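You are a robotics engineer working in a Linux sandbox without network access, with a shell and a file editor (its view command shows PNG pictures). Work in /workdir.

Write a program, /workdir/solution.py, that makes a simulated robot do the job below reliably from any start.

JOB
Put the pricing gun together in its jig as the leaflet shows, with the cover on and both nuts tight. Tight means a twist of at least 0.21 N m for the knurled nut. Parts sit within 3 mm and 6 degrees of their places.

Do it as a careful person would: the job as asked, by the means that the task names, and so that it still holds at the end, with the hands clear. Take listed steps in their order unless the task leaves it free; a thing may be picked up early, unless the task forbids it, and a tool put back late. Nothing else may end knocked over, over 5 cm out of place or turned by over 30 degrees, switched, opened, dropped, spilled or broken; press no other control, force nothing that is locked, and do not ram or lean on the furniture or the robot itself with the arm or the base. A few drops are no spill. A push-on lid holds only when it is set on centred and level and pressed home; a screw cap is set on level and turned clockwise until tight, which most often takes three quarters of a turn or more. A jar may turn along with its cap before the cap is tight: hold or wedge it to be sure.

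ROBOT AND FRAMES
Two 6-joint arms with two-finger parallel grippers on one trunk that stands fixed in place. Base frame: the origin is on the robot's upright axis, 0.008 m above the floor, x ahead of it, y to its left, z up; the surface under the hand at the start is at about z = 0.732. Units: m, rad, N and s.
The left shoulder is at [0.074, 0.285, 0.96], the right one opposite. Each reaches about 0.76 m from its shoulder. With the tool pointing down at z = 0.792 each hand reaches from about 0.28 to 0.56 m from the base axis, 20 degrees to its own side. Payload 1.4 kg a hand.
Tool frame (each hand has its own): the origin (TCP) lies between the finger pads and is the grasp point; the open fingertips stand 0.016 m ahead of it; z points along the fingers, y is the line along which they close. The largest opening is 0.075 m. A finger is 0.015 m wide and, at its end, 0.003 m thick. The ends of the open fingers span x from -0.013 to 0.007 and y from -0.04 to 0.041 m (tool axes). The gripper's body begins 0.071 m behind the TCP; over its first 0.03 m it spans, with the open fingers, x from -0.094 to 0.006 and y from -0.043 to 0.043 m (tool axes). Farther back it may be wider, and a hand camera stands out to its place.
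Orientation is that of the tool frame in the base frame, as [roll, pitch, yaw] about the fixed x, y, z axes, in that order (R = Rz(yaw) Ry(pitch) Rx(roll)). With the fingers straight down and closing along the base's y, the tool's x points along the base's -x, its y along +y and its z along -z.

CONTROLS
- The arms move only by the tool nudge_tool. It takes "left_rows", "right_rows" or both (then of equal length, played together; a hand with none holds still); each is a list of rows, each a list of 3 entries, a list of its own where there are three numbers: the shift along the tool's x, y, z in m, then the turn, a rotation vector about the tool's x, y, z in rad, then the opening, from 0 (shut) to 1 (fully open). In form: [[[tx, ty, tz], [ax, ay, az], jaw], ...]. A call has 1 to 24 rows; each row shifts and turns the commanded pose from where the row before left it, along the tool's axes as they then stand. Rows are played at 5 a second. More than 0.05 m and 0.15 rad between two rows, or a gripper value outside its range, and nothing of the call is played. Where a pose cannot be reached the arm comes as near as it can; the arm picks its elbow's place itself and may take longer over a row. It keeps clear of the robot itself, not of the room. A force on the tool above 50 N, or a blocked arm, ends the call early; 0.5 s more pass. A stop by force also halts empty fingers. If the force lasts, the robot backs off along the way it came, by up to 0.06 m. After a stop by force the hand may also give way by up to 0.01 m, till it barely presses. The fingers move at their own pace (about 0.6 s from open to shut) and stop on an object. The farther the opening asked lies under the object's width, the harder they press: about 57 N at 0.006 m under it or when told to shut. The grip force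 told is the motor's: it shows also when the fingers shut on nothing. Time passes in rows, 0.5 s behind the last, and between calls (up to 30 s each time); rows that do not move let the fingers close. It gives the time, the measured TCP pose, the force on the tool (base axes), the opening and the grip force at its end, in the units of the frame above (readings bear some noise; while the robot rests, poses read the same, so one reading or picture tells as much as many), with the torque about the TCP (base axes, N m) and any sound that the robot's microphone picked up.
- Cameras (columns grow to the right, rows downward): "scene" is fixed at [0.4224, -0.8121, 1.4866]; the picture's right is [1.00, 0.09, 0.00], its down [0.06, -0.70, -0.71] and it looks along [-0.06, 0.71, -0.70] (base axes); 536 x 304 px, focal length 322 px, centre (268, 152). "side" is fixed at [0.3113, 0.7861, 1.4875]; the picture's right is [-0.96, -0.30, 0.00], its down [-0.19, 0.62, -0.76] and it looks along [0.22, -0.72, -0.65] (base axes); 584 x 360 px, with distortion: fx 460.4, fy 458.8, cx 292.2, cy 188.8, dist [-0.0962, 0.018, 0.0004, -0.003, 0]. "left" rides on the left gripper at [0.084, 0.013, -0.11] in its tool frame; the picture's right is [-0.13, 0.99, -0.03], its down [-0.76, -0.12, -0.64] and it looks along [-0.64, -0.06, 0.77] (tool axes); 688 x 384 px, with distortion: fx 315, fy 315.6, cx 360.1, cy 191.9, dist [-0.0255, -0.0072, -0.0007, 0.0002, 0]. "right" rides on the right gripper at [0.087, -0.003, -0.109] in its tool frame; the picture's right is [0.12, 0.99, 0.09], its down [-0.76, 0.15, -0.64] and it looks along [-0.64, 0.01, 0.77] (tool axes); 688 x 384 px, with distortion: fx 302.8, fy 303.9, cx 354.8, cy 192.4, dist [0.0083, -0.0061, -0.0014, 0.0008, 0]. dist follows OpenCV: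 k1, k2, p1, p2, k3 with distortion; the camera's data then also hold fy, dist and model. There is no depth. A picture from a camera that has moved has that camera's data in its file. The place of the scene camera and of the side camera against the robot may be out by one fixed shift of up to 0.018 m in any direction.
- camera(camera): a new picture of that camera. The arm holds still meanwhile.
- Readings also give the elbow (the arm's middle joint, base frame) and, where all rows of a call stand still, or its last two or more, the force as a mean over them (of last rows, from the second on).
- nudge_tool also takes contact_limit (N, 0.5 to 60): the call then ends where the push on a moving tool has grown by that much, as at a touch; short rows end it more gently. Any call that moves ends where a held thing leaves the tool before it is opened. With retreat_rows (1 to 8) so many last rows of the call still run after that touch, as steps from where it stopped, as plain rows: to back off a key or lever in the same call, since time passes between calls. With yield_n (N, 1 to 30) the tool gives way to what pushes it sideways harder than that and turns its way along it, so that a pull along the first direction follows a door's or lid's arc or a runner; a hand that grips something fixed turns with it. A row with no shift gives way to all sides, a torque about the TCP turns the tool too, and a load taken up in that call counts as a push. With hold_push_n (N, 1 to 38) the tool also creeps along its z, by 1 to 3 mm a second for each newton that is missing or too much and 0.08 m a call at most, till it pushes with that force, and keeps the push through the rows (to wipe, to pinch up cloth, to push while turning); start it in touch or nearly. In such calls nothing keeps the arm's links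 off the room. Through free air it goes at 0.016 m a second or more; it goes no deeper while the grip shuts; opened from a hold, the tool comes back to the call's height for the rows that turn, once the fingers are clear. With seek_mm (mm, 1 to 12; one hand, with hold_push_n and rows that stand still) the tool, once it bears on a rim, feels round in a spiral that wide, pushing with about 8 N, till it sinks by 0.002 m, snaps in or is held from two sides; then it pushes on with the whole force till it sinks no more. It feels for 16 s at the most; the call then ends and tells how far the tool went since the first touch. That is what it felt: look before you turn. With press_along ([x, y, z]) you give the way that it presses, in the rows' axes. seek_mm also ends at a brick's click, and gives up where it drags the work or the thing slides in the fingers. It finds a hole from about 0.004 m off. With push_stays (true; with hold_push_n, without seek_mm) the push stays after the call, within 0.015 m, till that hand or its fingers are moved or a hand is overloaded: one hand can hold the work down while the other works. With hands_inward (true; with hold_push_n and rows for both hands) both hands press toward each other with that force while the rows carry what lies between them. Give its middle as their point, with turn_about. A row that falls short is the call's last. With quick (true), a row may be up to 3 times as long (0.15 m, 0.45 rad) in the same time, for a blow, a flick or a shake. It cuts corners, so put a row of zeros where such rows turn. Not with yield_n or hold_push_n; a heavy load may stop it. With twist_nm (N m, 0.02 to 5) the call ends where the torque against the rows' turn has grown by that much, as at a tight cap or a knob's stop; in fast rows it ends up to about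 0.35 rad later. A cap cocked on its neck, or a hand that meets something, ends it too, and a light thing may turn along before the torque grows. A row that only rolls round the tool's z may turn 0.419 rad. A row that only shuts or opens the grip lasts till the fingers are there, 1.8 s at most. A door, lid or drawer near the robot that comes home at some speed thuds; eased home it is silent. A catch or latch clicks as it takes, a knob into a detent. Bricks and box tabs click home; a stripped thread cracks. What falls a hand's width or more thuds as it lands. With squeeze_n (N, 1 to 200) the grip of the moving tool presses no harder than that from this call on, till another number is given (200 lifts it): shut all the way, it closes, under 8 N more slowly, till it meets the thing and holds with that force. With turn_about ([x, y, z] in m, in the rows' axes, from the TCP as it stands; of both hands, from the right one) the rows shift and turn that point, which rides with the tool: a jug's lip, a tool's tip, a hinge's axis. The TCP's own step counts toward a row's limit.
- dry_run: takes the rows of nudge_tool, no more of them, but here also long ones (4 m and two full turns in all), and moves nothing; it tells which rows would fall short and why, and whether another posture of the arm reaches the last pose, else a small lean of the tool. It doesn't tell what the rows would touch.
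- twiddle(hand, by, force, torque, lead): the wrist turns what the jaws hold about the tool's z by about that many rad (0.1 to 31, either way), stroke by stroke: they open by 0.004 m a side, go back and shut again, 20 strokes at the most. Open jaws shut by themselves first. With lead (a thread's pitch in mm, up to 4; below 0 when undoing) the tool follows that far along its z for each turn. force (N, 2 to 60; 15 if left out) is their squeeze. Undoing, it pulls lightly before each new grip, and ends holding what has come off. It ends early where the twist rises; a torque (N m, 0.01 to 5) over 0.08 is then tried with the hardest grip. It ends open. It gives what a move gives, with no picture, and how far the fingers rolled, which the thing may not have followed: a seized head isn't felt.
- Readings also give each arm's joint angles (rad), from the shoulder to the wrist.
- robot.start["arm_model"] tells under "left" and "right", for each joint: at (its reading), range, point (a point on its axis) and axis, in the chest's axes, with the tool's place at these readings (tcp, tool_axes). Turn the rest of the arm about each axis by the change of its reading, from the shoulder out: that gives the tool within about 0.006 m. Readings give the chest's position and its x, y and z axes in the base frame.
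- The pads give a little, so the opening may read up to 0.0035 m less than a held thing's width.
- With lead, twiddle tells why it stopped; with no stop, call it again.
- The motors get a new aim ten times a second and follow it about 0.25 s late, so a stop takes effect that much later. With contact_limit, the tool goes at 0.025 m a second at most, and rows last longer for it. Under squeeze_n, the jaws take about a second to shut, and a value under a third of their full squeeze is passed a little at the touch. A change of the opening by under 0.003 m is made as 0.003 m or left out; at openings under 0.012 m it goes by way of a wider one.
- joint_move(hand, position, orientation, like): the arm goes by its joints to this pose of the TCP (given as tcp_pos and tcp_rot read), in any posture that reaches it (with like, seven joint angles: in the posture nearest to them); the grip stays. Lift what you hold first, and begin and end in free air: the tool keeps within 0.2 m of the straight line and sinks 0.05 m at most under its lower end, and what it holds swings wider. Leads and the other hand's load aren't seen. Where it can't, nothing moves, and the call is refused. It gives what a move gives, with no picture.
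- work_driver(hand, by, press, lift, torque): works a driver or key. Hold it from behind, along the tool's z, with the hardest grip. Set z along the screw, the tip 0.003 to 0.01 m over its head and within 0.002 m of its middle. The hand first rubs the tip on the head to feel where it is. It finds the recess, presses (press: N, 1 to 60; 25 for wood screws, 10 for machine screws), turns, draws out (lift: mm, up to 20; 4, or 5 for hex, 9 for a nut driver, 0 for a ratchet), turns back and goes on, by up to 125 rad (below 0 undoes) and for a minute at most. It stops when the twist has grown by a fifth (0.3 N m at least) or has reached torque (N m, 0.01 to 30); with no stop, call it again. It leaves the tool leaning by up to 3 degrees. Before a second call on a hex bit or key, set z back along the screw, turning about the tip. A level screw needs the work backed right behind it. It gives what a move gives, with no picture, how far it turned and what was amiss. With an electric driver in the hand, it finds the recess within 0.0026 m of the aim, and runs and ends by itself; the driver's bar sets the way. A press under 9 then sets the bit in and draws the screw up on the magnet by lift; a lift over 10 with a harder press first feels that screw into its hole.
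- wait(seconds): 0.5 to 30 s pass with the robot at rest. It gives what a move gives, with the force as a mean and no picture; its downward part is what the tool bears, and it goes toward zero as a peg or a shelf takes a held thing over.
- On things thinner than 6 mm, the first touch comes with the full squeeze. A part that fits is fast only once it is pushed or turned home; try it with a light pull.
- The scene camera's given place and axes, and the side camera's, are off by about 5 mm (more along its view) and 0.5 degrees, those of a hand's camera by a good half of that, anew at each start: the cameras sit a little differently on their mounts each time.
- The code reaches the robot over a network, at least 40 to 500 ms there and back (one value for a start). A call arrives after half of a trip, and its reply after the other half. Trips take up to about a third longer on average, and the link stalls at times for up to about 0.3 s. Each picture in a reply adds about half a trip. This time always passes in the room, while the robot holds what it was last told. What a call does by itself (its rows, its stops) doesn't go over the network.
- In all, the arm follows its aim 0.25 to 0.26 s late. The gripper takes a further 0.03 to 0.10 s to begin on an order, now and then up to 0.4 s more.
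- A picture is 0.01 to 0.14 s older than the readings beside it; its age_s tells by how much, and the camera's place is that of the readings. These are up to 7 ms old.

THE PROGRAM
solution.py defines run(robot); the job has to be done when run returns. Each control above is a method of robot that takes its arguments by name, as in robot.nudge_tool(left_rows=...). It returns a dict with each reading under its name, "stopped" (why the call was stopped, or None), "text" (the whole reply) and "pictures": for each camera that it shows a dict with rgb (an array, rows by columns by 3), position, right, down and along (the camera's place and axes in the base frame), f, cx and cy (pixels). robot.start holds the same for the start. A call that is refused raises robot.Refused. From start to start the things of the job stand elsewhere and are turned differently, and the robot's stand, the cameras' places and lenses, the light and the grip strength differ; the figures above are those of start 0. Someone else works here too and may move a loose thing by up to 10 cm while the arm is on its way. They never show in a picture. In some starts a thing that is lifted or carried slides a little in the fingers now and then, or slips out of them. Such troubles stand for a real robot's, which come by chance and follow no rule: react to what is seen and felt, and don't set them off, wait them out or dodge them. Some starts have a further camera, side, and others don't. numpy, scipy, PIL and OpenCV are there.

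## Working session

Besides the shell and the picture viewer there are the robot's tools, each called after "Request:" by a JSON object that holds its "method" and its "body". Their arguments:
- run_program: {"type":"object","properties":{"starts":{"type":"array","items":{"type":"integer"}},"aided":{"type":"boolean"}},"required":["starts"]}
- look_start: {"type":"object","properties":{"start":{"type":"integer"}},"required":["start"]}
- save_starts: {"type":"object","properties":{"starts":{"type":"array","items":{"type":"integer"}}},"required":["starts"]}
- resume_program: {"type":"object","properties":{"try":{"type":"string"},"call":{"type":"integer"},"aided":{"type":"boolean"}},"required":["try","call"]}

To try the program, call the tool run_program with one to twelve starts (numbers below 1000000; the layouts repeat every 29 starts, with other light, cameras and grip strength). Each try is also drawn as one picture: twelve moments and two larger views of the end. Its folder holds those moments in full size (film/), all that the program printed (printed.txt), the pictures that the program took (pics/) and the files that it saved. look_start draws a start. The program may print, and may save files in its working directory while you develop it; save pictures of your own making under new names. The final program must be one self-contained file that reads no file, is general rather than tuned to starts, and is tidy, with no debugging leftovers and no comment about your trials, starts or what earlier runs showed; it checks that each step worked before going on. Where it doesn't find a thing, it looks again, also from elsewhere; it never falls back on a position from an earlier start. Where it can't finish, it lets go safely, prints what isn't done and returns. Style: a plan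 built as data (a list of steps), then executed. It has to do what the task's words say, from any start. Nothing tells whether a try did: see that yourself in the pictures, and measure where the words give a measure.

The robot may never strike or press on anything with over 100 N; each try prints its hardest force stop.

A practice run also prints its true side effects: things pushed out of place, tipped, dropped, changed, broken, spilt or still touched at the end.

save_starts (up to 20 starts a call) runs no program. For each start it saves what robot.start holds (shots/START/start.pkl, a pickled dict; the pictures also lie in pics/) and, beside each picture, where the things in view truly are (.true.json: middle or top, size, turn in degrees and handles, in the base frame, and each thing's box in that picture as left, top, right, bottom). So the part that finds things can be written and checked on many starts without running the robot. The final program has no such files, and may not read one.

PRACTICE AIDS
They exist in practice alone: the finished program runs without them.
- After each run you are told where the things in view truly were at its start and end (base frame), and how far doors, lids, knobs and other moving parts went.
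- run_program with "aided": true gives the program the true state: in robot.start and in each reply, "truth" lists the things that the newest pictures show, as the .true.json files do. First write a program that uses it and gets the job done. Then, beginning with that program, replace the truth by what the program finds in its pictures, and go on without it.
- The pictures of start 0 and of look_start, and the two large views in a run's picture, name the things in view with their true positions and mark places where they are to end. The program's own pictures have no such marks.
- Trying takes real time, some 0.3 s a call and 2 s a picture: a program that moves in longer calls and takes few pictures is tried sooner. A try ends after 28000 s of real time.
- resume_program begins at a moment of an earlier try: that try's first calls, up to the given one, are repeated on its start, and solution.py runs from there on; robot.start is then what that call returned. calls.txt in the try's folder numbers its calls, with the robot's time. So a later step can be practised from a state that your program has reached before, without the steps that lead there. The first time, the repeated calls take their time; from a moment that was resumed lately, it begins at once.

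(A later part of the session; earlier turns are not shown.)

View /workdir/v/a.png

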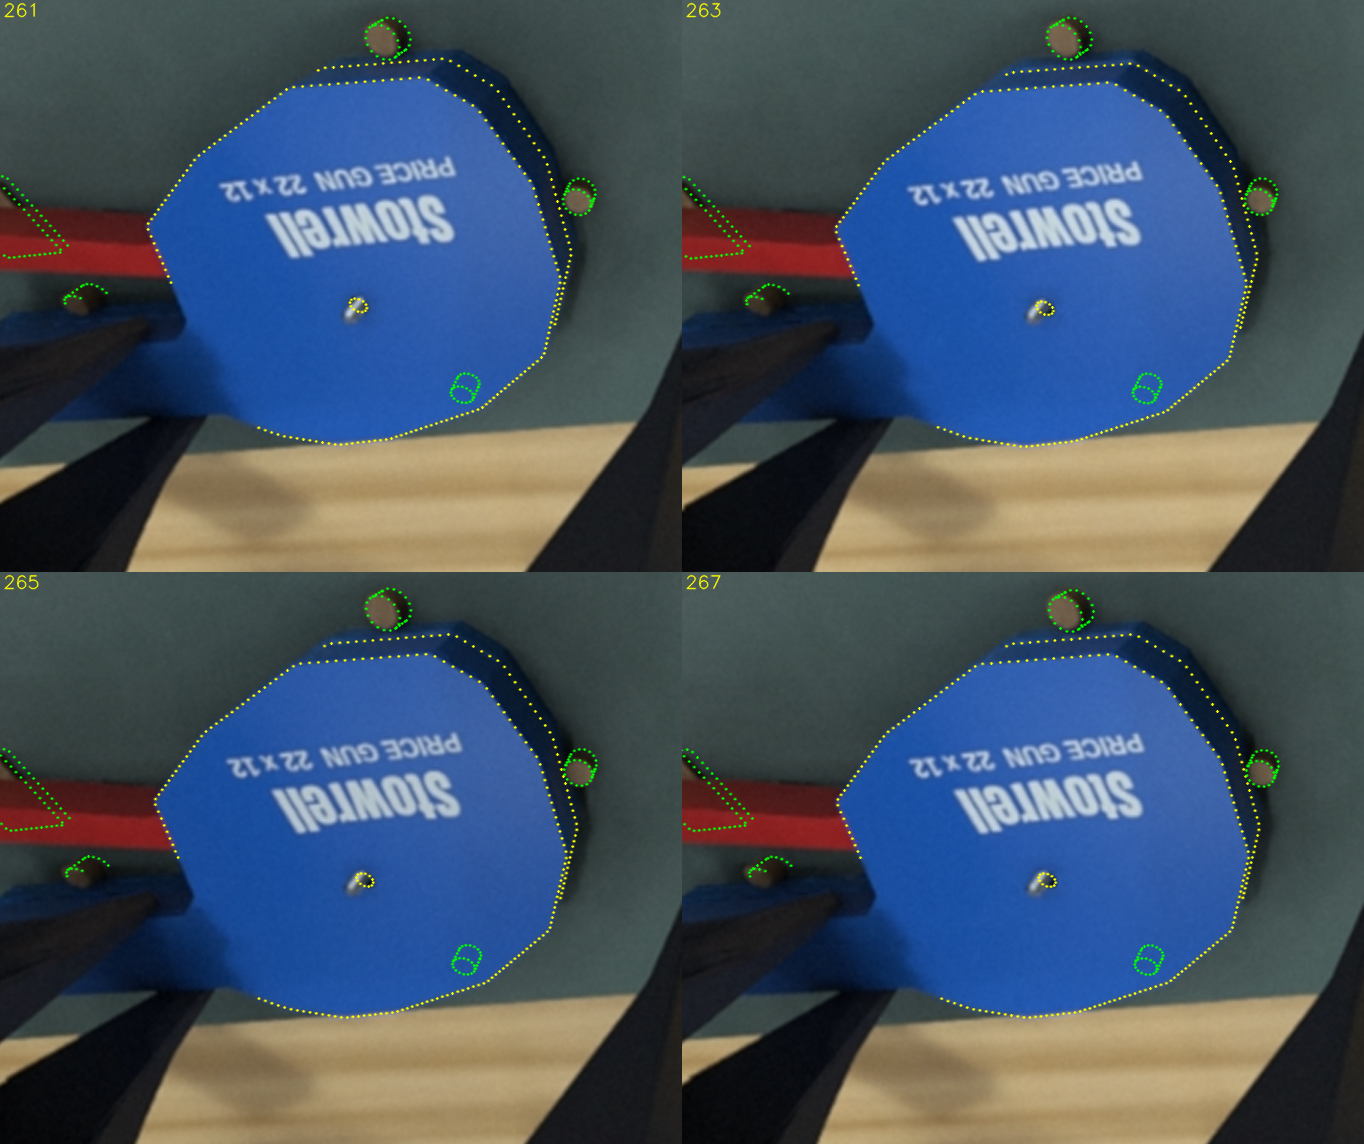

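```bash
cd /workdir && md5sum solution.py final_v2.py && wc -l src/*.py && cat src/g_skills.py
```

```text
e6a8abfd84cbd1080ccba0e0cbbd219f  solution.py
e6a8abfd84cbd1080ccba0e0cbbd219f  final_v2.py
    94 src/a_math.py
   246 src/b_arm.py
   353 src/c_vision.py
    88 src/d_parts.py
   248 src/e_world.py
   282 src/e_x_find.py
   128 src/f_plan.py
   500 src/g_skills.py
    50 src/h_main.py
  1989 total


# ---------------------------------------------------------------- getting about and looking

OVERVIEWS = ((0.3, 0.13, -0.1, -0.3), (0.48, 0.14, -0.1, 0.18), (0.5, 0.3, 0.05, 0.15), (0.3, 0.33, 0.05, -0.3))
OVERVIEW_HEIGHT = 0.93
SHUT, NEARLY_SHUT = 0.0, 0.002


def overview(arm, x, y, heading, tilt):
    side = SIDES[arm.hand]
    return pose([x, side * y, OVERVIEW_HEIGHT], pointing(side * heading, tilt))


class Scout:
    """Moves the hands about above the work and finds things with their cameras."""

    def __init__(self, robot):
        self.rig = Rig(robot)
        self.world = World(self.rig)
        self.sways = cycle((0.0, 0.35, -0.35))

    def viewpoint(self, arm, target, axes, height=TRAVEL_HEIGHT):
        """The tool pose with these axes whose camera has the target just above the fingertips."""
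        eye, ray = axes @ arm.mount[:3, 3], axes @ [-np.sin(24 * DEG), 0, np.cos(24 * DEG)]
        return pose(target - eye + ray * (self.world.shell[2, 3] + height + eye[2] - target[2]) / ray[2], axes)

    def viewpoints(self, arm, target, views):
        """A tool pose within reach and clear of clutter for each (angle aside, least tilt, height) that has one."""
        straight = np.arctan2(*(target - ARM_BASES[arm.hand])[1::-1])
        clutter, points = self.world.clutter, hand_points(0, 0)
        for aside, least, height in views:
            for tilt in np.arange(least, 0.8, 0.05):
                tool = self.viewpoint(arm, target, pointing(straight + aside, tilt), height)
                clear = clutter.ravel()[cells_of(apply(tool, points), clutter)].max() < 0.015
                if clear and strain(arm, tool, tool[2, 3]) < 5:
                    yield tool
                    break

    def raised(self, tool):
        return shifted(tool, UP * max(self.world.shell[2, 3] + TRAVEL_HEIGHT - tool[2, 3], 0))

    def way_to(self, arm, tool):
        """Straight up to the travel height, then across to the tool pose or to above it."""
        lifted = self.raised(arm.aim)
        return arm.line(arm.aim, lifted, 0.02) + arm.sweep(lifted, self.raised(tool))

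    def go(self, arm, tool, *opening):
        if not any(self.rig.play({arm: self.way_to(arm, tool) + list(opening)}) for _ in range(3)):
            raise Trouble(f"the {arm.hand} arm does not get through")

    def park(self, arm):
        if distance(arm.aim, overview(arm, *PARKED)) > 0.02:
            self.go(arm, overview(arm, *PARKED))

    def travel(self, arm, tool, *opening):
        self.park(self.rig.other(arm))
        self.go(arm, tool, *opening)

    def close_looks(self, target, asides=(0.0, 0.7, -0.7), arm=None):
        """Pictures of a place from several sides, each taken only when it is asked for."""
        arm = arm or self.rig.arms[int(target[1] < 0)]
        for tool in self.viewpoints(arm, target, [(aside, -0.1, 0.1) for aside in asides]):
            self.travel(arm, tool, NEARLY_SHUT)
            yield self.world.look(arm)

    def survey(self):
        """Pictures of the whole table, each time from a little elsewhere."""
        pictures, sway, arms = [], next(self.sways), self.rig.arms
        for arm in arms:
            if arm.aim[2, 3] < OVERVIEW_HEIGHT - 0.03:
                self.park(arm)
        for x, y, heading, tilt in OVERVIEWS:
            self.rig.play({arm: [NEARLY_SHUT] + arm.sweep(arm.aim, overview(arm, x, y, heading + sway, tilt))
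                           for arm in arms})
            pictures += [self.world.shoot(arm) for arm in arms]
        return pictures

    def find_shell(self, pictures):
        world, fits = self.world, []
        doubt = spread(0.012, 0.012, 0.012, 0.04, 0.04, 0.12)
        level = world.shell[2, 3] + world.closed * COVER_HEIGHT * world.size
        for _, ((frame, _), *_) in islice(spots(pictures, SHELL, level, world.size), 5):
            hull = apply(frame, SHELL.hull * world.size)
            for picture in sorted(pictures, key=lambda each: each.shows(each.pixels(hull)).sum())[-4:]:
                guess = inverse(picture.frame) @ shifted(frame, UP * (world.shell[2, 3] - level))
                start = fit_silhouette(picture, world.landmark, guess, doubt, world.size, likeness(picture, "blue"))
                fits.append((locate(picture, world.landmark, start, doubt / 6, world.size), picture))
        fits = [(fit, picture) for fit, picture in fits if fit.support > 0.5]
        if not fits:
            raise Trouble("the gun's shell is not to be seen")
        fit, picture = max(fits, key=lambda each: each[0].support * min(each[0].visible, 0.6))
        frame = picture.frame @ fit.seen
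        world.shell = pose(frame[:3, 3], turn(UP * yaw_of(frame)))
        world.sightings = [(picture.arm, picture.joints, fit, world.size)]
        world.calibrate()

    def get_bearings(self):
        """Finds the shell, calibrates both arms on it, and notes where the parts lie."""
        world, pictures = self.world, self.survey()
        self.find_shell(pictures)
        for picture in pictures:
            world.anchor(picture)
        for arm in self.rig.arms:
            views = ((0.0, 0.0, 0.12), (0.7, 0.1, 0.09), (-0.7, 0.35, 0.09))
            for tool in self.viewpoints(arm, world.in_shell(-20, 0, WALL)[:3, 3], views):
                self.travel(arm, tool)
                world.look(arm)
        for thing in world.things:
            thing.frame = None
        self.take_stock(pictures)

    def take_stock(self, pictures):
        """Looks for the parts whose places are not known; gives for each the places where it may be."""
        for picture in pictures:
            self.world.place(picture)
        suspects = {thing: find(self.world, pictures, thing) for thing in self.world.missing()}
        self.world.map_clutter(pictures)
        return suspects

    def search(self, thing):
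        """Looks for a part from above, then closely wherever it may be, then closely all over the table."""
        world, pictures = self.world, self.survey()
        for picture in pictures:
            world.anchor(picture)
        likely = self.take_stock(pictures)[thing][:3] + [thing.last_place] * (thing.last_place is not None)
        places = [(place[:2], (0.0, 0.7)) for place in likely]
        places += [((x, y), (0.0,)) for y in (-0.38, -0.12, 0.12, 0.38) for x in (0.32, 0.48, 0.64)]
        looks = (picture for place, asides in places
                 for picture in self.close_looks(np.r_[place, world.shell[2, 3]], asides))
        while thing.frame is None:
            picture = next(looks, None)
            if picture is None:
                raise Trouble(f"the {thing.kind.name} is nowhere to be seen")
            find(world, [picture], thing)

    def find_all(self):
        for _ in self.world.things:
            for thing in self.world.missing()[:1]:
                self.search(thing)
        if self.world.missing():
            raise Trouble("the parts cannot be told apart")


# ---------------------------------------------------------------- turning a nut

TIGHT, SLIPPING, RISING = 0.4, 0.27, 0.1
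FREE_RUN = 2 * np.pi * (THREAD_START - LID - 0.5) / PITCH


class Strokes:
    """Turns a nut on its stud by hand: grip, turn clockwise, open, swing back."""

    def __init__(self, scout, nut, seat):
        self.scout, self.rig, self.world, self.nut, self.seat = scout, scout.rig, scout.world, nut, seat
        self.centre = self.world.in_shell(*seat)
        self.arm, first, self.span = longest_stroke(self.world, nut, self.centre)
        note("strokes", self.arm.hand, self.span / DEG, np.arcsin(-first[2, 0]) / DEG)  # DEV
        self.grip = inverse(self.centre) @ shifted(first, UP * 2.5 * MM)
        self.width = NUT.grips[0][3] * self.world.size
        self.angle, self.sag, self.torques, self.twists = 0.0, 0.0, [0.08] * 3, nut.twists
        self.twists.append(RISING)

    def approach(self):
        self.scout.travel(self.arm, self.tool_at(0), self.width + PICK_GAP)
        self.rig.nudge(self.arm, shifted(self.tool_at(0), UP * 0.023))
        self.aim_anew(1.0)
        if not self.rig.settle(self.arm, self.tool_at(0), 0.002):
            raise Trouble("the fingers do not get round the nut")

    def aim_anew(self, share):
        picture = self.world.look(self.arm)
        if not picture.anchored:
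            raise Trouble("the gun is not where it was")
        self.centre[:3, 3] += share * (picture.to_arm @ self.world.in_shell(*self.seat) - self.centre)[:3, 3]
        note(" aim", (self.centre - self.world.in_shell(*self.seat))[:3, 3] * 1e3, picture.anchored)  # DEV

    def tool_at(self, angle):
        return self.centre @ pose(rotation=turn(-UP * angle)) @ self.grip

    def swing(self, end, pace, *opening):
        angles = np.linspace(self.angle, end, int(abs(end - self.angle) / pace) + 2)[1:]
        way = self.arm.eased([self.arm.joints_for(shifted(self.tool_at(angle), UP * self.sag)) for angle in angles])
        done = self.rig.play({self.arm: list(opening) + way}, quick=True)
        middle = self.span / 2
        self.angle = end if done else middle + wrap(heading_of(self.tool_at(middle)) - heading_of(self.arm.tool))
        note(" swing", end, done, "open", (self.arm.opening - self.width) * 1e3, self.arm.force, step_between(self.tool_at(self.angle), self.arm.tool) / np.repeat([MM, DEG], 3))  # DEV
        return done

    def swing_back(self):
        start = self.tool_at(0)
        if not self.swing(0.0, 0.42, self.width + PICK_GAP) or distance(start, self.arm.tool) > 0.007:
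            raise Trouble("the hand is held up beside the nut")
        self.sag = np.clip(self.sag + 0.4 * (start - self.arm.tool)[2, 3], -0.002, 0.004)
        self.rig.settle(self.arm, start, 0.0035)

    def twist(self):
        """The torque with which the nut resists, beyond what the joints' friction takes in every turn."""
        self.torques.append(self.arm.torque[2] + cross2((self.arm.tool - self.centre)[:3, 3], self.arm.force))
        note("  twist", self.torques[-1], np.median(self.torques))  # DEV
        return self.torques[-1] - np.clip(np.median(self.torques), 0.05, 0.13)

    @property
    def tight(self):
        """The twist is well above what is asked, or has stayed above it while the pads slipped round the nut."""
        return np.mean(self.twists[-2:]) > TIGHT or sum(self.twists[-25:]) > 25 * SLIPPING

    def spin(self):
        """A quick stroke with a light grip, which slips when the nut comes down on the cover; tells if it ran free."""
        self.twists[:] = [RISING]
        turned = self.swing(self.span, 0.25, self.width - 0.0025)
        return turned and self.twist() < RISING + 0.06 and self.arm.opening > self.width - 0.0024

    def pull(self):
        """A stroke in short turns with the full grip, which ends early if the nut is tight; tells if it ran free."""
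        self.rig.play({self.arm: [SHUT]})
        while self.angle < self.span - 0.1 and not self.tight:
            step = 0.4 if max(self.twists[-2:]) < RISING else 0.15
            if not self.swing(min(self.angle + step, self.span), 0.21) or abs(self.arm.opening - self.width) > 0.004:
                raise Trouble("the fingers lost the nut")
            self.twists.append(self.twist())
        return np.mean(self.twists[-3:]) < RISING

    def tighten(self):
        free = True
        for count in range(int(2.5 * FREE_RUN / self.span)):
            spinning = free and self.nut.turned + self.span < FREE_RUN
            free = self.spin() if spinning else self.pull()
            self.nut.turned += self.angle
            if self.tight:
                note("TIGHT", np.array(self.twists[-8:]), self.nut.turned)  # DEV
                print(f"  the nut takes a twist of {np.mean(self.twists[-2:]):.2f} N m")
                self.twists.clear()
                return
            self.swing_back()
            if not (free and spinning) or count % 4 == 0:
                self.aim_anew(0.6)
        raise Trouble("the nut does not get tight")


# ---------------------------------------------------------------- fitting parts

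SEATED, ENTERED, HOVER = 0.0025, 0.0033, 0.005
TRIGGER_SWING = 0.01
PROBES = at_height(np.vstack([np.zeros((3, 2)), ring(0, 0, 1.5 * MM, 5)[[0, 2, 4, 1, 3]]]), 0)


class Fitter(Scout):
    """Takes the parts and puts them where they belong."""

    def next_part(self, kind, seat):
        """The part of this kind that is on the seat already, or else a loose one."""
        things = [thing for thing in self.world.things
                  if thing.kind is kind and (not thing.seat or thing.seat[:2] == seat[:2])]
        return min(things, key=lambda thing: (not thing.seat, thing.frame is None))

    def sight(self, picture, thing, enough):
        """Looks for a loose part where it was, then all over the picture. A new yaw needs a clear sight."""
        score, frame = Inspection(self.world, picture, thing).best(thing.frame)
        note(" sight", thing.kind.name, score, step_between(thing.frame, frame) / np.repeat([MM, DEG], 3), picture.anchored)  # DEV
        if score > (enough if abs(wrap(yaw_of(frame) - yaw_of(thing.frame))) < 0.3 else RECOGNISED + 0.05):
            thing.score, thing.frame = score, frame
            return
        thing.mistakes.append(thing.frame)
        thing.lose(thing.frame)
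        find(self.world, [picture], thing)
        raise Trouble(f"the {thing.kind.name} is not where it was")

    def pick(self, thing, transfer):
        arm, world, kind = transfer.arm, self.world, thing.kind
        grip = inverse(thing.frame) @ transfer.take
        above = self.viewpoint(arm, apply(transfer.take, PAD), transfer.take[:3, :3])
        self.travel(arm, above, transfer.width + PICK_GAP)
        for lift, enough in (((kind.height - kind.spare + 10) * world.size, 0.4), (0.0, 0.27)):
            picture = world.look(arm)
            self.sight(picture, thing, enough)
            change = step_between(transfer.take, thing.frame @ grip)
            if np.linalg.norm(change[:3]) > 0.012 or np.linalg.norm(change[3:]) > 0.17:
                raise Trouble(f"the {kind.name} lies otherwise than it seemed")
            goal = shifted(picture.to_arm @ thing.frame @ grip, UP * lift)
            self.rig.nudge(arm, goal)
        if self.rig.settle(arm, goal, 0.002):
            note(" at grip", (arm.tool - goal)[:3, 3] * 1e3, arm.force)  # DEV
            self.rig.play({arm: [transfer.width - 0.002, SHUT]})
        note(" shut", arm.opening * 1e3, transfer.width * 1e3)  # DEV
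        if not -0.004 < arm.opening - transfer.width < 0.0025:
            thing.shunned.append(transfer.choice)
            thing.mistakes.append(thing.frame)
            self.release(arm, transfer.width + PICK_GAP)
            raise Trouble(f"the fingers did not close on the {kind.name}")
        arm.held, arm.transfer, transfer.origin = thing, transfer, thing.frame
        arm.hold = inverse(arm.tool) @ picture.to_arm @ thing.frame
        arm.hold[1, 3] = inverse(grip)[1, 3]
        picture = world.look(arm)
        tool = picture.frame @ inverse(arm.mount)
        standing = tool @ arm.hold
        standing[2, 3] = transfer.origin[2, 3]
        arm.hold = inverse(tool) @ standing
        arm.hold = inverse(tool) @ held_pose(world, picture)

    def release(self, arm, opening):
        arm.held = None
        for _ in range(2):
            if self.rig.play({arm: [opening, None] + arm.line(arm.aim, self.raised(arm.aim), 0.015)}):
                break

    def watch(self, arm, watcher):
        """A new picture from the watcher's camera, and the pose of the arm's part in it."""
        picture = self.world.look(watcher)
        if watcher is arm:
            return picture, held_pose(self.world, picture)
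        guess = inverse(picture.frame) @ arm.tool @ arm.hold
        fit = locate(picture, arm.held.kind.shape, guess, spread(*[3 * MM] * 3, *[DEG] * 3), self.world.size)
        note("  watch", fit.support, fit.visible, step_between(guess, fit.seen) / np.repeat([MM, DEG], 3), picture.anchored)  # DEV
        return (picture, picture.frame @ fit.seen) if fit.support > 0.5 else self.watch(arm, arm)

    @staticmethod
    def aligned(arm, part, place):
        """The tool pose that brings the held part from where it is to the place."""
        axes = turn(UP * yaw_of(part)) if arm.held.kind.round else place[:3, :3]
        return pose(place[:3, 3], axes) @ inverse(part) @ arm.tool

    def land(self, arm, watcher, place, beyond):
        """Steers the held part to just over a place, then lowers it by so much more than it takes."""
        over = inverse(self.world.shell) @ shifted(place, UP * HOVER)
        for count in range(4):
            _, part = self.watch(arm, watcher)
            goal = self.aligned(arm, part, self.world.shell @ over)
            miss = (goal - arm.tool)[:3, 3]
            note(" hover", miss * 1e3, step_between(arm.tool, goal)[3:] / DEG, _.anchored)  # DEV
            near = np.linalg.norm(miss[:2]) < 0.005 and -0.008 < miss[2] < 0.003
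            if near or (count == 3 and np.linalg.norm(miss) < 0.02):
                break
            if count == 3 or arm.leeway(goal, stretched=-0.2) < -0.05 or not self.rig.nudge(arm, goal):
                raise Trouble(f"the {arm.held.kind.name} cannot be brought to its place in this grip")
        self.rig.nudge(arm, goal, shifted(goal, -UP * (HOVER + beyond)), pace=0.005)

    def set_down(self, arm, tool, place):
        thing = arm.held
        self.travel(arm, tool)
        self.land(arm, arm, place, 0.003)
        self.release(arm, arm.transfer.width + PICK_GAP)
        thing.score, thing.frame = 1.0, place

    def fetch(self, thing, seat, only_stopover=False):
        """Takes the part in a grip that suits its seat, by way of a handier place if need be."""
        for _ in range(3):
            self.find_all()
            transfer = plan_transfer(self.world, thing, self.world.in_shell(*seat))
            note("plan", thing.kind.name, transfer.arm.hand, np.arcsin(-transfer.take[2, 0]) / DEG, transfer.cost, transfer.stopover is not None)  # DEV
            if not np.isfinite(transfer.cost):
                break
            if transfer.stopover is not None or not only_stopover:
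                self.pick(thing, transfer)
            if transfer.stopover is None:
                return transfer
            self.set_down(transfer.arm, transfer.put, transfer.stopover)
        thing.mistakes.append(thing.frame)
        thing.lose(thing.frame)
        raise Trouble(f"there is no way to take the {thing.kind.name}")

    def post_watcher(self, watcher):
        """Brings the free hand's camera beside the gun's end."""
        target = self.world.in_shell(-200 if watcher.hand == "left" else 235, -10, WALL)[:3, 3]
        tools = (self.viewpoint(watcher, target, pointing(0.0, tilt), 0.11) for tilt in np.arange(0, 0.8, 0.05))
        self.go(watcher, max(tools, key=lambda tool: min(watcher.leeway(tool), 0.05)))

    def push(self, arm, shift, radius=0.0):
        """Aims the tool so far beyond where it is held up, and works it round in a circle."""
        centre = pose(arm.tool[:3, 3] + shift, arm.aim[:3, :3])
        circle = [*ring(0, 0, radius, 8), (radius, 0), (0, 0)] if radius else []
        around = [arm.joints_for(shifted(centre, [x, y, 0])) for x, y in circle]
        self.rig.play({arm: arm.line(arm.aim, centre, 0.005) + around})

    def work_in(self, arm, watcher, seat, entry):
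        """Works a landed part down its pins. If it does not get home, gives the ways from it to their tips as seen."""
        world, thing, misses = self.world, arm.held, []
        for count in range(4):
            picture, part = self.watch(arm, watcher)
            miss = (world.in_shell(*seat[:2], entry) - part)[:3, 3]
            height, depth, centred = part[2, 3] - world.in_shell(*seat)[2, 3], miss[2], np.linalg.norm(miss[:2]) < 0.005
            note(" TRY" if count == 0 else " PUSH", thing.kind.name, "miss", miss * 1e3, "lag", (arm.tool - arm.aim)[:3, 3] * 1e3, arm.force)  # DEV
            if centred and height < SEATED and in_front(world, picture, part, seat):
                raise Trouble(f"the {thing.kind.name} went down beside its pin")
            if centred and depth > ENTERED and height < 2.5 * SEATED and (count or thing.kind is not NUT):
                gap = min(height_over(world, picture, thing, seat), height + MM)
                if gap < (0.0015 if thing.kind is NUT else SEATED):
                    return []
            misses.append(miss)
            if count == 3 or not centred or (count and depth < 0.0012):
                return misses
            sliding = count == 0 and depth > 0.005 and thing.kind is not NUT
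            down = min(height, depth + 0.008) + 0.008 + 0.005 * count
            self.push(arm, miss * ([0, 0, 0] if sliding else [2, 2, 0]) - UP * down, 0.0 if sliding else 0.006)

    def insert(self, arm, watcher, seat, entry):
        """Feels the held part onto its pins, whose tips it meets at the entry height, and presses it home."""
        world, kind, aside = self.world, arm.held.kind, np.zeros(3)
        for probe in PROBES:
            self.land(arm, watcher, shifted(world.in_shell(*seat[:2], entry, *seat[3:]), aside + probe), 0.01)
            misses = self.work_in(arm, watcher, seat, entry)
            if not misses:
                return
            miss = misses[-1]
            aside[:2] = (aside + 0.5 * (misses[0] + probe))[:2].clip(-0.003, 0.003)
            may_have_caught = kind is NUT and np.linalg.norm(miss[:2]) < 0.005 and miss[2] > 0.0012
            lift = 0.007 if may_have_caught else 0.007 + miss[2]
            self.rig.play({arm: arm.eased(arm.line(arm.tool, shifted(arm.tool, UP * lift), 0.008))})
            if may_have_caught and self.watch(arm, watcher)[1][2, 3] < world.in_shell(*seat[:2], entry)[2, 3] - 0.0015:
                note(" CAUGHT")  # DEV
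                return self.push(arm, -UP * 0.01)
            if len(misses) == 4 and miss[2] > 0.006:
                break
        raise Trouble(f"the {kind.name} does not go on")

    def confirm(self, thing, pictures):
        """Makes sure that a part that was let go is on its seat."""
        for picture in pictures:
            if height_over(self.world, picture, thing, thing.seat) < SEATED:
                return
        if self.world.misses < 2:
            thing.lose(self.world.in_shell(*thing.seat))
        raise Trouble(f"the {thing.kind.name} is not on its seat")

    def looks_from(self, arm, seat):
        yield self.world.look(arm)
        yield from self.close_looks(self.world.in_shell(*seat)[:3, 3])

    def lay_ready(self, kind, seats):
        """Moves those parts to a handier place that would be hard to get at later."""
        for thing, seat in zip([thing for thing in self.world.things if thing.kind is kind], seats):
            self.fetch(thing, seat, only_stopover=True)

    def fit(self, kind, seat, entry):
        thing = self.next_part(kind, seat)
        if thing.seat:
            return self.confirm(thing, self.close_looks(self.world.in_shell(*seat)[:3, 3]))
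        transfer = self.fetch(thing, seat)
        arm = watcher = transfer.arm
        self.travel(arm, transfer.put)
        if kind is COVER:
            watcher = self.rig.other(arm)
            self.watch(arm, arm)
            self.post_watcher(watcher)
        self.insert(arm, watcher, seat, entry)
        thing.seat = seat
        self.release(arm, transfer.width + (PICK_GAP if kind in (NUT, COVER) else RELEASE_GAP))
        self.confirm(thing, self.looks_from(watcher, seat))

    def screw_on(self, stud):
        world, seat = self.world, (*stud, LID)
        self.fit(NUT, (*stud, THREAD_START), STUD_TOP)
        nut = self.next_part(NUT, seat)
        strokes = Strokes(self, nut, seat)
        try:
            strokes.approach()
            strokes.tighten()
        finally:
            self.release(strokes.arm, strokes.width + PICK_GAP)
        if not any(height_over(world, picture, nut, seat) < SEATED for picture in self.looks_from(strokes.arm, seat)):
            raise Trouble("the nut is not down on the cover")
        nut.seat = seat

    def lies_straight(self, seat):
        for picture in self.close_looks(self.world.in_shell(*seat)[:3, 3]):
            offset = trigger_offset(self.world, picture, seat)
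            if offset is not None:
                return abs(offset) < 0.0013
        raise Trouble("the trigger is not to be seen")

    def straighten(self, seat):
        """Swings the trigger back by its free end if the work on a nut has shaken it aside."""
        world = self.world
        thing = next(thing for thing in world.things if thing.kind is TRIGGER)
        for _ in range(3):
            if self.lies_straight(seat):
                return
            access = Access(world, Relief(world, but=thing), TRIGGER_END, world.in_shell(*seat))
            transfer = Transfer(world, TRIGGER_END, access, access)
            note("plan end", transfer.arm.hand, np.arcsin(-transfer.take[2, 0]) / DEG, transfer.cost)  # DEV
            if not np.isfinite(transfer.cost):
                break
            arm, grip = transfer.arm, inverse(access.frame) @ transfer.take
            self.travel(arm, transfer.take, transfer.width + PICK_GAP + 2 * TRIGGER_SWING)
            self.rig.nudge(arm, shifted(transfer.take, UP * 0.03))
            if self.rig.settle(arm, world.look(arm).to_arm @ world.in_shell(*seat) @ grip, 0.001):
                self.rig.play({arm: [transfer.width]})
            self.release(arm, transfer.width + PICK_GAP)
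        raise Trouble("the trigger does not lie straight")

    def free_hands(self):
        """Puts down whatever is still held."""
        for arm in self.rig.arms:
            if arm.held:
                arm.held.shunned.append(arm.transfer.choice)
                self.set_down(arm, *spare_place(self.world, arm))

    def stand_clear(self):
        for arm in self.rig.arms:
            self.park(arm)
```

```bash
cd /workdir && cat src/b_arm.py && cat src/h_main.py
```

```text
# ---------------------------------------------------------------- arms

ARM_BASES = {"left": np.array([0.06, 0.3, 0.96]), "right": np.array([0.06, -0.3, 0.96])}
LINKS = np.array([[0, 0, 0], [0.02, 0, 0], [0, 0, 0.264], [0.245, 0, 0.06], [0.074, 0, 0], [0, 0, 0]])
AXES = np.array([[0, 0, 1], [0, 1, 0], [0, 1, 0], [0, 1, 0], [0, 0, -1], [1, 0, 0]], float)
FLANGE_TO_TOOL = pose([0.1663, 0, -0.044], [[0, 0, 1], [0, 1, 0], [-1, 0, 0]])
JOINT_RANGES = np.array([[-2.0, 2.0], [-1.53, 2.05], [-1.33, 1.48], [-1.53, 1.53], [-1.53, 1.53], [-2.05, 2.05]])
STAND_CORNER = np.array([0.144, 0.827])
JOINT_LAG = np.array([0.0023, 0.0064, 0.003, 0.0024, 0.003, 0.0034])
JOINT_PLAY = 0.2 * DEG
FULL_OPENING = 0.075
PAD = np.array([-0.002, 0, 0.012])
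ROWS_PER_CALL = 24


class Trouble(Exception):
    """A step did not work out."""


def pointing(heading, tilt):
    """Tool axes for fingers that point down and lean by tilt toward the heading."""
    heading, tilt = np.broadcast_arrays(heading, tilt)
    ahead = np.stack([np.cos(heading), np.sin(heading), np.zeros(heading.shape)], -1)
    along = np.sin(tilt)[..., None] * ahead - np.cos(tilt)[..., None] * UP
    closing = np.cross(UP, ahead)
    return np.stack([np.cross(closing, along), closing, along], -1)


def heading_of(tool):
    return np.arctan2(-tool[0, 1], tool[1, 1])


def chain(hand, joints):
    """The tool's pose, and a point on each joint's axis with that axis."""
    frame, points, axes = pose(ARM_BASES[hand]), [], []
    for link, axis, angle in zip(LINKS, AXES, joints):
        frame = frame @ pose(link, turn(axis * angle))
        points.append(frame[:3, 3])
        axes.append(frame[:3, :3] @ axis)
    return frame @ FLANGE_TO_TOOL, np.array(points), np.array(axes)


def solve(hand, tools):
    """Joint angles for any number of tool poses; a pose that is too far off gets an almost straight elbow."""
    flange = tools @ inverse(FLANGE_TO_TOOL)
    x, y, z = np.moveaxis(flange[..., :3, 3] - ARM_BASES[hand], -1, 0)
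    swing = np.arctan2(y, x)
    cosine, sine = np.cos(swing)[..., None], np.sin(swing)[..., None]
    outward = cosine * flange[..., 0, :3] + sine * flange[..., 1, :3]
    sideways = cosine * flange[..., 1, :3] - sine * flange[..., 0, :3]
    pitch = np.arctan2(-flange[..., 2, 0], outward[..., 0])
    out = np.hypot(x, y) - LINKS[1, 0] - LINKS[4, 0] * np.cos(pitch)
    up = z + LINKS[4, 0] * np.sin(pitch)
    upper, fore = np.linalg.norm(LINKS[2:4], axis=1)
    bend = np.arccos(np.clip((out ** 2 + up ** 2 - upper ** 2 - fore ** 2) / (2 * upper * fore), -1, 0.99))
    shoulder = np.arctan2(out, up) - np.arctan2(fore * np.sin(bend), upper + fore * np.cos(bend))
    elbow = bend - np.arctan2(LINKS[3, 0], LINKS[3, 2])
    return np.stack([swing, shoulder, elbow, pitch - shoulder - elbow, -np.arcsin(sideways[..., 0].clip(-1, 1)),
                     np.arctan2(-sideways[..., 2], sideways[..., 1])], -1)


def off_stand(tools):
    """How far the hand and its camera stay from the robot's stand."""
    camera, body = (tools[..., [0, 2], :] @ point - STAND_CORNER
                    for point in ([0.088, 0, -0.11, 1], [-0.029, 0, -0.04, 1]))
    gaps = np.linalg.norm(camera.clip(0), axis=-1) - 0.043, np.linalg.norm(body.clip(0), axis=-1) - 0.09, camera[..., 0]
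    return np.min(gaps, 0)


class Arm:
    """One arm. Its readings are off by the errors, which the cameras find: six angles and a shift."""

    def __init__(self, hand, reply):
        self.hand = hand
        self.errors = np.zeros(9)
        self.read(reply)
        self.command, self.jaw = self.reading, self.opening
        self.mount = self.bracket = inverse(self.reading) @ Picture(reply["pictures"][hand]).frame
        self.held = self.hold = self.transfer = None

    def read(self, reply):
        value = {key: np.array(reply[f"{self.hand}_{key}"], float)
                 for key in ("tcp_pos", "tcp_rot", "opening", "contact_force", "torque")}
        self.reading = pose(value["tcp_pos"], Rotation.from_euler("xyz", value["tcp_rot"]).as_matrix())
        self.joints = solve(self.hand, self.reading)
        self.opening, self.force, self.torque = float(value["opening"]), value["contact_force"], value["torque"]

    def has_rested(self, picture):
        """Takes a fresh reading from the camera's place, and tells if the arm has stood still since the last one."""
        before, self.reading = self.reading, picture.frame @ inverse(self.bracket)
        self.joints = solve(self.hand, self.reading)
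        return distance(before, self.reading) < 0.0013

    def tool_at(self, joints):
        return shifted(chain(self.hand, joints + self.errors[:6])[0], self.errors[6:])

    def joints_for(self, tools):
        return solve(self.hand, pose(-self.errors[6:]) @ tools) - self.errors[:6]

    def leeway(self, tools, stretched=0.15):
        """How far the joints stay from their ends, the elbow from being stretched, the hand from the stand."""
        joints = self.joints_for(tools)
        room = np.minimum(joints - JOINT_RANGES[:, 0], JOINT_RANGES[:, 1] - joints) - 0.05
        bend = joints[..., 2] - JOINT_RANGES[2, 0] + min(self.errors[2], 0)
        room[..., 2] = np.minimum((bend - stretched) / 2, JOINT_RANGES[2, 1] - joints[..., 2] - 0.05)
        return np.minimum(room.min(-1), 8 * off_stand(tools))

    @property
    def tool(self):
        return self.tool_at(self.joints)

    @property
    def aim(self):
        """Where the tool would be if it followed its command exactly."""
        return self.tool_at(solve(self.hand, self.command))

    @property
    def slack(self):
        """How far friction has the joints trail their command."""
        return (solve(self.hand, self.command) - self.joints).clip(-JOINT_LAG, JOINT_LAG)

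    def eased(self, way):
        """The way with each joint led by as much as its friction will hold it back."""
        slack, led = self.slack, []
        for before, joints in zip([self.joints] + way, way):
            slack = (slack + (joints - before) * JOINT_LAG / 0.001).clip(-JOINT_LAG, JOINT_LAG)
            led.append(joints + slack)
        return led

    def line(self, start, goal, pace=0.03):
        """Joint angles along a straight line, a row apart."""
        step = step_between(start, goal)
        count = int(max(np.linalg.norm(step[:3]) / pace, np.linalg.norm(step[3:]) / 0.13)) + 1
        return [self.joints_for(stepped(start, step * (i + 1) / count)) for i in range(count)]

    def sweep(self, start, goal):
        """Joint angles along a way that stays within reach and changes its height evenly."""
        first, last = self.joints_for(start), self.joints_for(goal)
        count = int(max(np.linalg.norm((goal - start)[:3, 3]) / 0.035, np.abs(last - first).max() / 0.13)) + 1
        way = []
        for share in np.arange(1, count + 1) / count:
            joints = first + share * (last - first)
            x, y, z = self.tool_at(joints)[:3, 3]
            lever = np.hypot(*([x, y] - ARM_BASES[self.hand][:2]))
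            joints[1] += (z - start[2, 3] - share * (goal - start)[2, 3]) / lever
            way.append(joints)
        return way

    def rows(self, way, stretch):
        """Rows for a list of joint angles, among which a plain number is a new opening and None a pause."""
        rows, here, jaw = [], self.command, self.jaw
        for entry in way:
            jaw = entry if isinstance(entry, float) else jaw
            start, whole = here, step_between(here, chain(self.hand, entry)[0] if np.ndim(entry) else here)
            count = int(max(np.linalg.norm(whole[:3]) / 0.048, np.linalg.norm(whole[3:]) / 0.145) / stretch) + 1
            for i in range(count):
                step = step_between(here, stepped(start, whole * (i + 1) / count)).round(4)
                rows.append([step[:3].tolist(), step[3:].tolist(), float(np.clip(jaw / FULL_OPENING, 0, 1))])
                here = stepped(here, step)
        return rows

    def follow(self, rows, stopped):
        """Keeps track of the command, which a stop sets back to the reading."""
        for shift, rotation, jaw in rows:
            self.command, self.jaw = stepped(self.command, shift + rotation), jaw * FULL_OPENING
        if stopped:
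            self.command = self.reading

    def check_load(self):
        if self.held and self.opening < self.transfer.width - 0.006:
            thing, self.held = self.held, None
            thing.lose(self.tool)
            raise Trouble(f"the {thing.kind.name} slipped out of the fingers")


class Rig:
    """Both arms and the calls that move them."""

    def __init__(self, robot):
        self.robot = robot
        self.arms = [Arm(hand, robot.start) for hand in SIDES]

    def other(self, arm):
        return self.arms[arm is self.arms[0]]

    def play(self, ways, quick=False):
        """Plays a way for each arm given; False if it was stopped or fell short."""
        rows = {arm: arm.rows(way, 3 if quick else 1) for arm, way in ways.items() if way}
        length = max(map(len, rows.values()), default=0)
        for own in rows.values():
            own += [[[0, 0, 0], [0, 0, 0], own[-1][2]]] * (length - len(own))
        for first in range(0, length, ROWS_PER_CALL):
            batch = {arm: own[first:first + ROWS_PER_CALL] for arm, own in rows.items()}
            reply = self.robot.nudge_tool(**{f"{arm.hand}_rows": own for arm, own in batch.items()}, quick=quick)
            stopped = bool(reply.get("stopped")) or "out of reach" in reply["text"]
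            for arm in self.arms:
                arm.read(reply)
                arm.follow(batch.get(arm, ()), stopped and arm in batch)
            for arm in self.arms:
                arm.check_load()
            if stopped:
                return False
        return True

    def nudge(self, arm, *goals, pace=0.012):
        """Short straight moves that begin in free air, where the tool's lag also shows if the command has strayed."""
        resting = chain(arm.hand, arm.joints + arm.slack)[0]
        arm.command = stepped(arm.command, 0.15 * step_between(arm.command, resting))
        legs = (arm.line(start, goal, pace) for start, goal in zip((arm.tool,) + goals, goals))
        return self.play({arm: arm.eased(sum(legs, []))})

    def settle(self, arm, goal, within):
        """Nudges till the tool is near the goal, asking a little less each time; False if something holds it up."""
        for count in range(8):
            if distance(goal, arm.tool) < within + 0.0005 * count:
                return True
            if arm.tool[2, 3] - arm.aim[2, 3] > 0.011 or not self.nudge(arm, goal):
                break
        return False


def gripper_pieces(opening):
    """Convex pieces of the fingers and the gripper's body, in the tool's frame."""
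    tip = [(6.7, -0.4, 15.7), (6.7, 2.5, 15.7), (-6.6, -0.4, 14.5), (-6.6, 2.5, 13.5)]
    middle = [(6.7, 0, -11.5), (6.7, 7.4, -11.5), (-27.7, 0.5, -11.5), (-27.7, 5, -11.5)]
    root = [(6.7, 23, -49), (6.7, 23, -66), (6.7, 0, -66), (-55, 1, -40), (-55, 15, -49), (-55, 0, -66)]
    body = [(x, y, z) for x, near in ((7, -56), (-94, -46)) for y in (-50, 50) for z in (near, -100)]
    fingers = [(np.array(piece) * MM + [0, opening / 2, 0]) * [1, side, 1]
               for side in (-1, 1) for piece in (tip + middle, middle + root)]
    return fingers + [np.array(body) * MM]


def open_fingers(hand):
    """The edges of the fully open fingers that their own camera sees."""
    shape = Shape(1.5)
    for side in (-1, 1):
        has_rack = (side == 1) == (hand == "left")
        end = -63.78 if has_rack else -55.67
        paths = [[(-43.33, 1.29, -30), (-6.62, -0.38, 13.48), (6.72, -0.38, 15.7), (6.72, 2.44, 15.7),
                  (6.72, 7.36, -11.49), (6.72, 22.99, -48.99), (6.72, 22.99, end), (-3.28, 22.99, end)]]
        paths += [[(6.72, -14, -56.79), (6.72, -30, -56.79)]] * has_rack
        for corners in paths:
            shape.path((np.array(corners) + [0, 37.55, 0]) * [1, side, 1])
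    return shape


# ---------------------------------------------------------------- the job

# The trigger has play on its pins and creeps one way while a nut is turned, so it is first set a little the other way.
TRIGGER_SEAT, TRIGGER_LEAD = (31.03, -23.5, FLOOR, -0.3 * DEG), (30.95, -24.15, FLOOR, -1.1 * DEG)

PLAN = [
    ("find the jig and the parts", Fitter.get_bearings, ()),
    ("lay the nuts ready", Fitter.lay_ready, (NUT, [(*stud, THREAD_START) for stud in STUDS])),
    ("fit the print head", Fitter.fit, (HEAD, (-91.93, 1.06, FLOOR, 0.0), PIN_TOP)),
    ("fit the ink roller", Fitter.fit, (INK, (*PINS["ink"], FLOOR), PIN_TOP)),
    ("fit the feed wheel", Fitter.fit, (FEED, (*PINS["feed"], FLOOR), PIN_TOP)),
    ("fit the label roll", Fitter.fit, (ROLL, (*HUB, FLOOR), PIN_TOP)),
    ("fit the guide roller", Fitter.fit, (GUIDE, (*PINS["guide"], FLOOR), PIN_TOP)),
    ("fit the trigger", Fitter.fit, (TRIGGER, TRIGGER_LEAD, PIN_TOP)),
    ("put the cover on", Fitter.fit, (COVER, (0.0, 0.0, WALL, 0.0), 24.0)),
    ("screw on the nut at the head", Fitter.screw_on, (STUDS[0],)),
    ("screw on the nut at the handle", Fitter.screw_on, (STUDS[1],)),
    ("set the trigger straight", Fitter.straighten, (TRIGGER_SEAT,)),
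    ("take the hands clear", Fitter.stand_clear, ()),
]
ATTEMPTS = 10


def carry_out(fitter, skill, arguments):
    """Repeats a step till its own checks pass; the bearings are taken anew if the gun has moved or it keeps failing."""
    for attempt in range(ATTEMPTS):
        try:
            fitter.free_hands()
            if attempt == 5 or fitter.world.misses > 1:
                fitter.get_bearings()
            skill(fitter, *arguments)
            return True
        except (Trouble, fitter.rig.robot.Refused) as trouble:
            print(f"  {trouble}")
            note("TROUBLE", trouble)  # DEV
    return False


def run(robot):
    fitter = Fitter(robot)
    for index, (goal, skill, arguments) in enumerate(PLAN):
        print(goal)
        note("STEP", goal, _spy.now()); checkpoint(fitter)  # DEV
        if not carry_out(fitter, skill, arguments):
            carry_out(fitter, Fitter.stand_clear, ())
            print("Not done:", "; ".join(step[0] for step in PLAN[index:-1]) or goal)
            return
    print("The pricing gun is together, with both nuts tight.")
```

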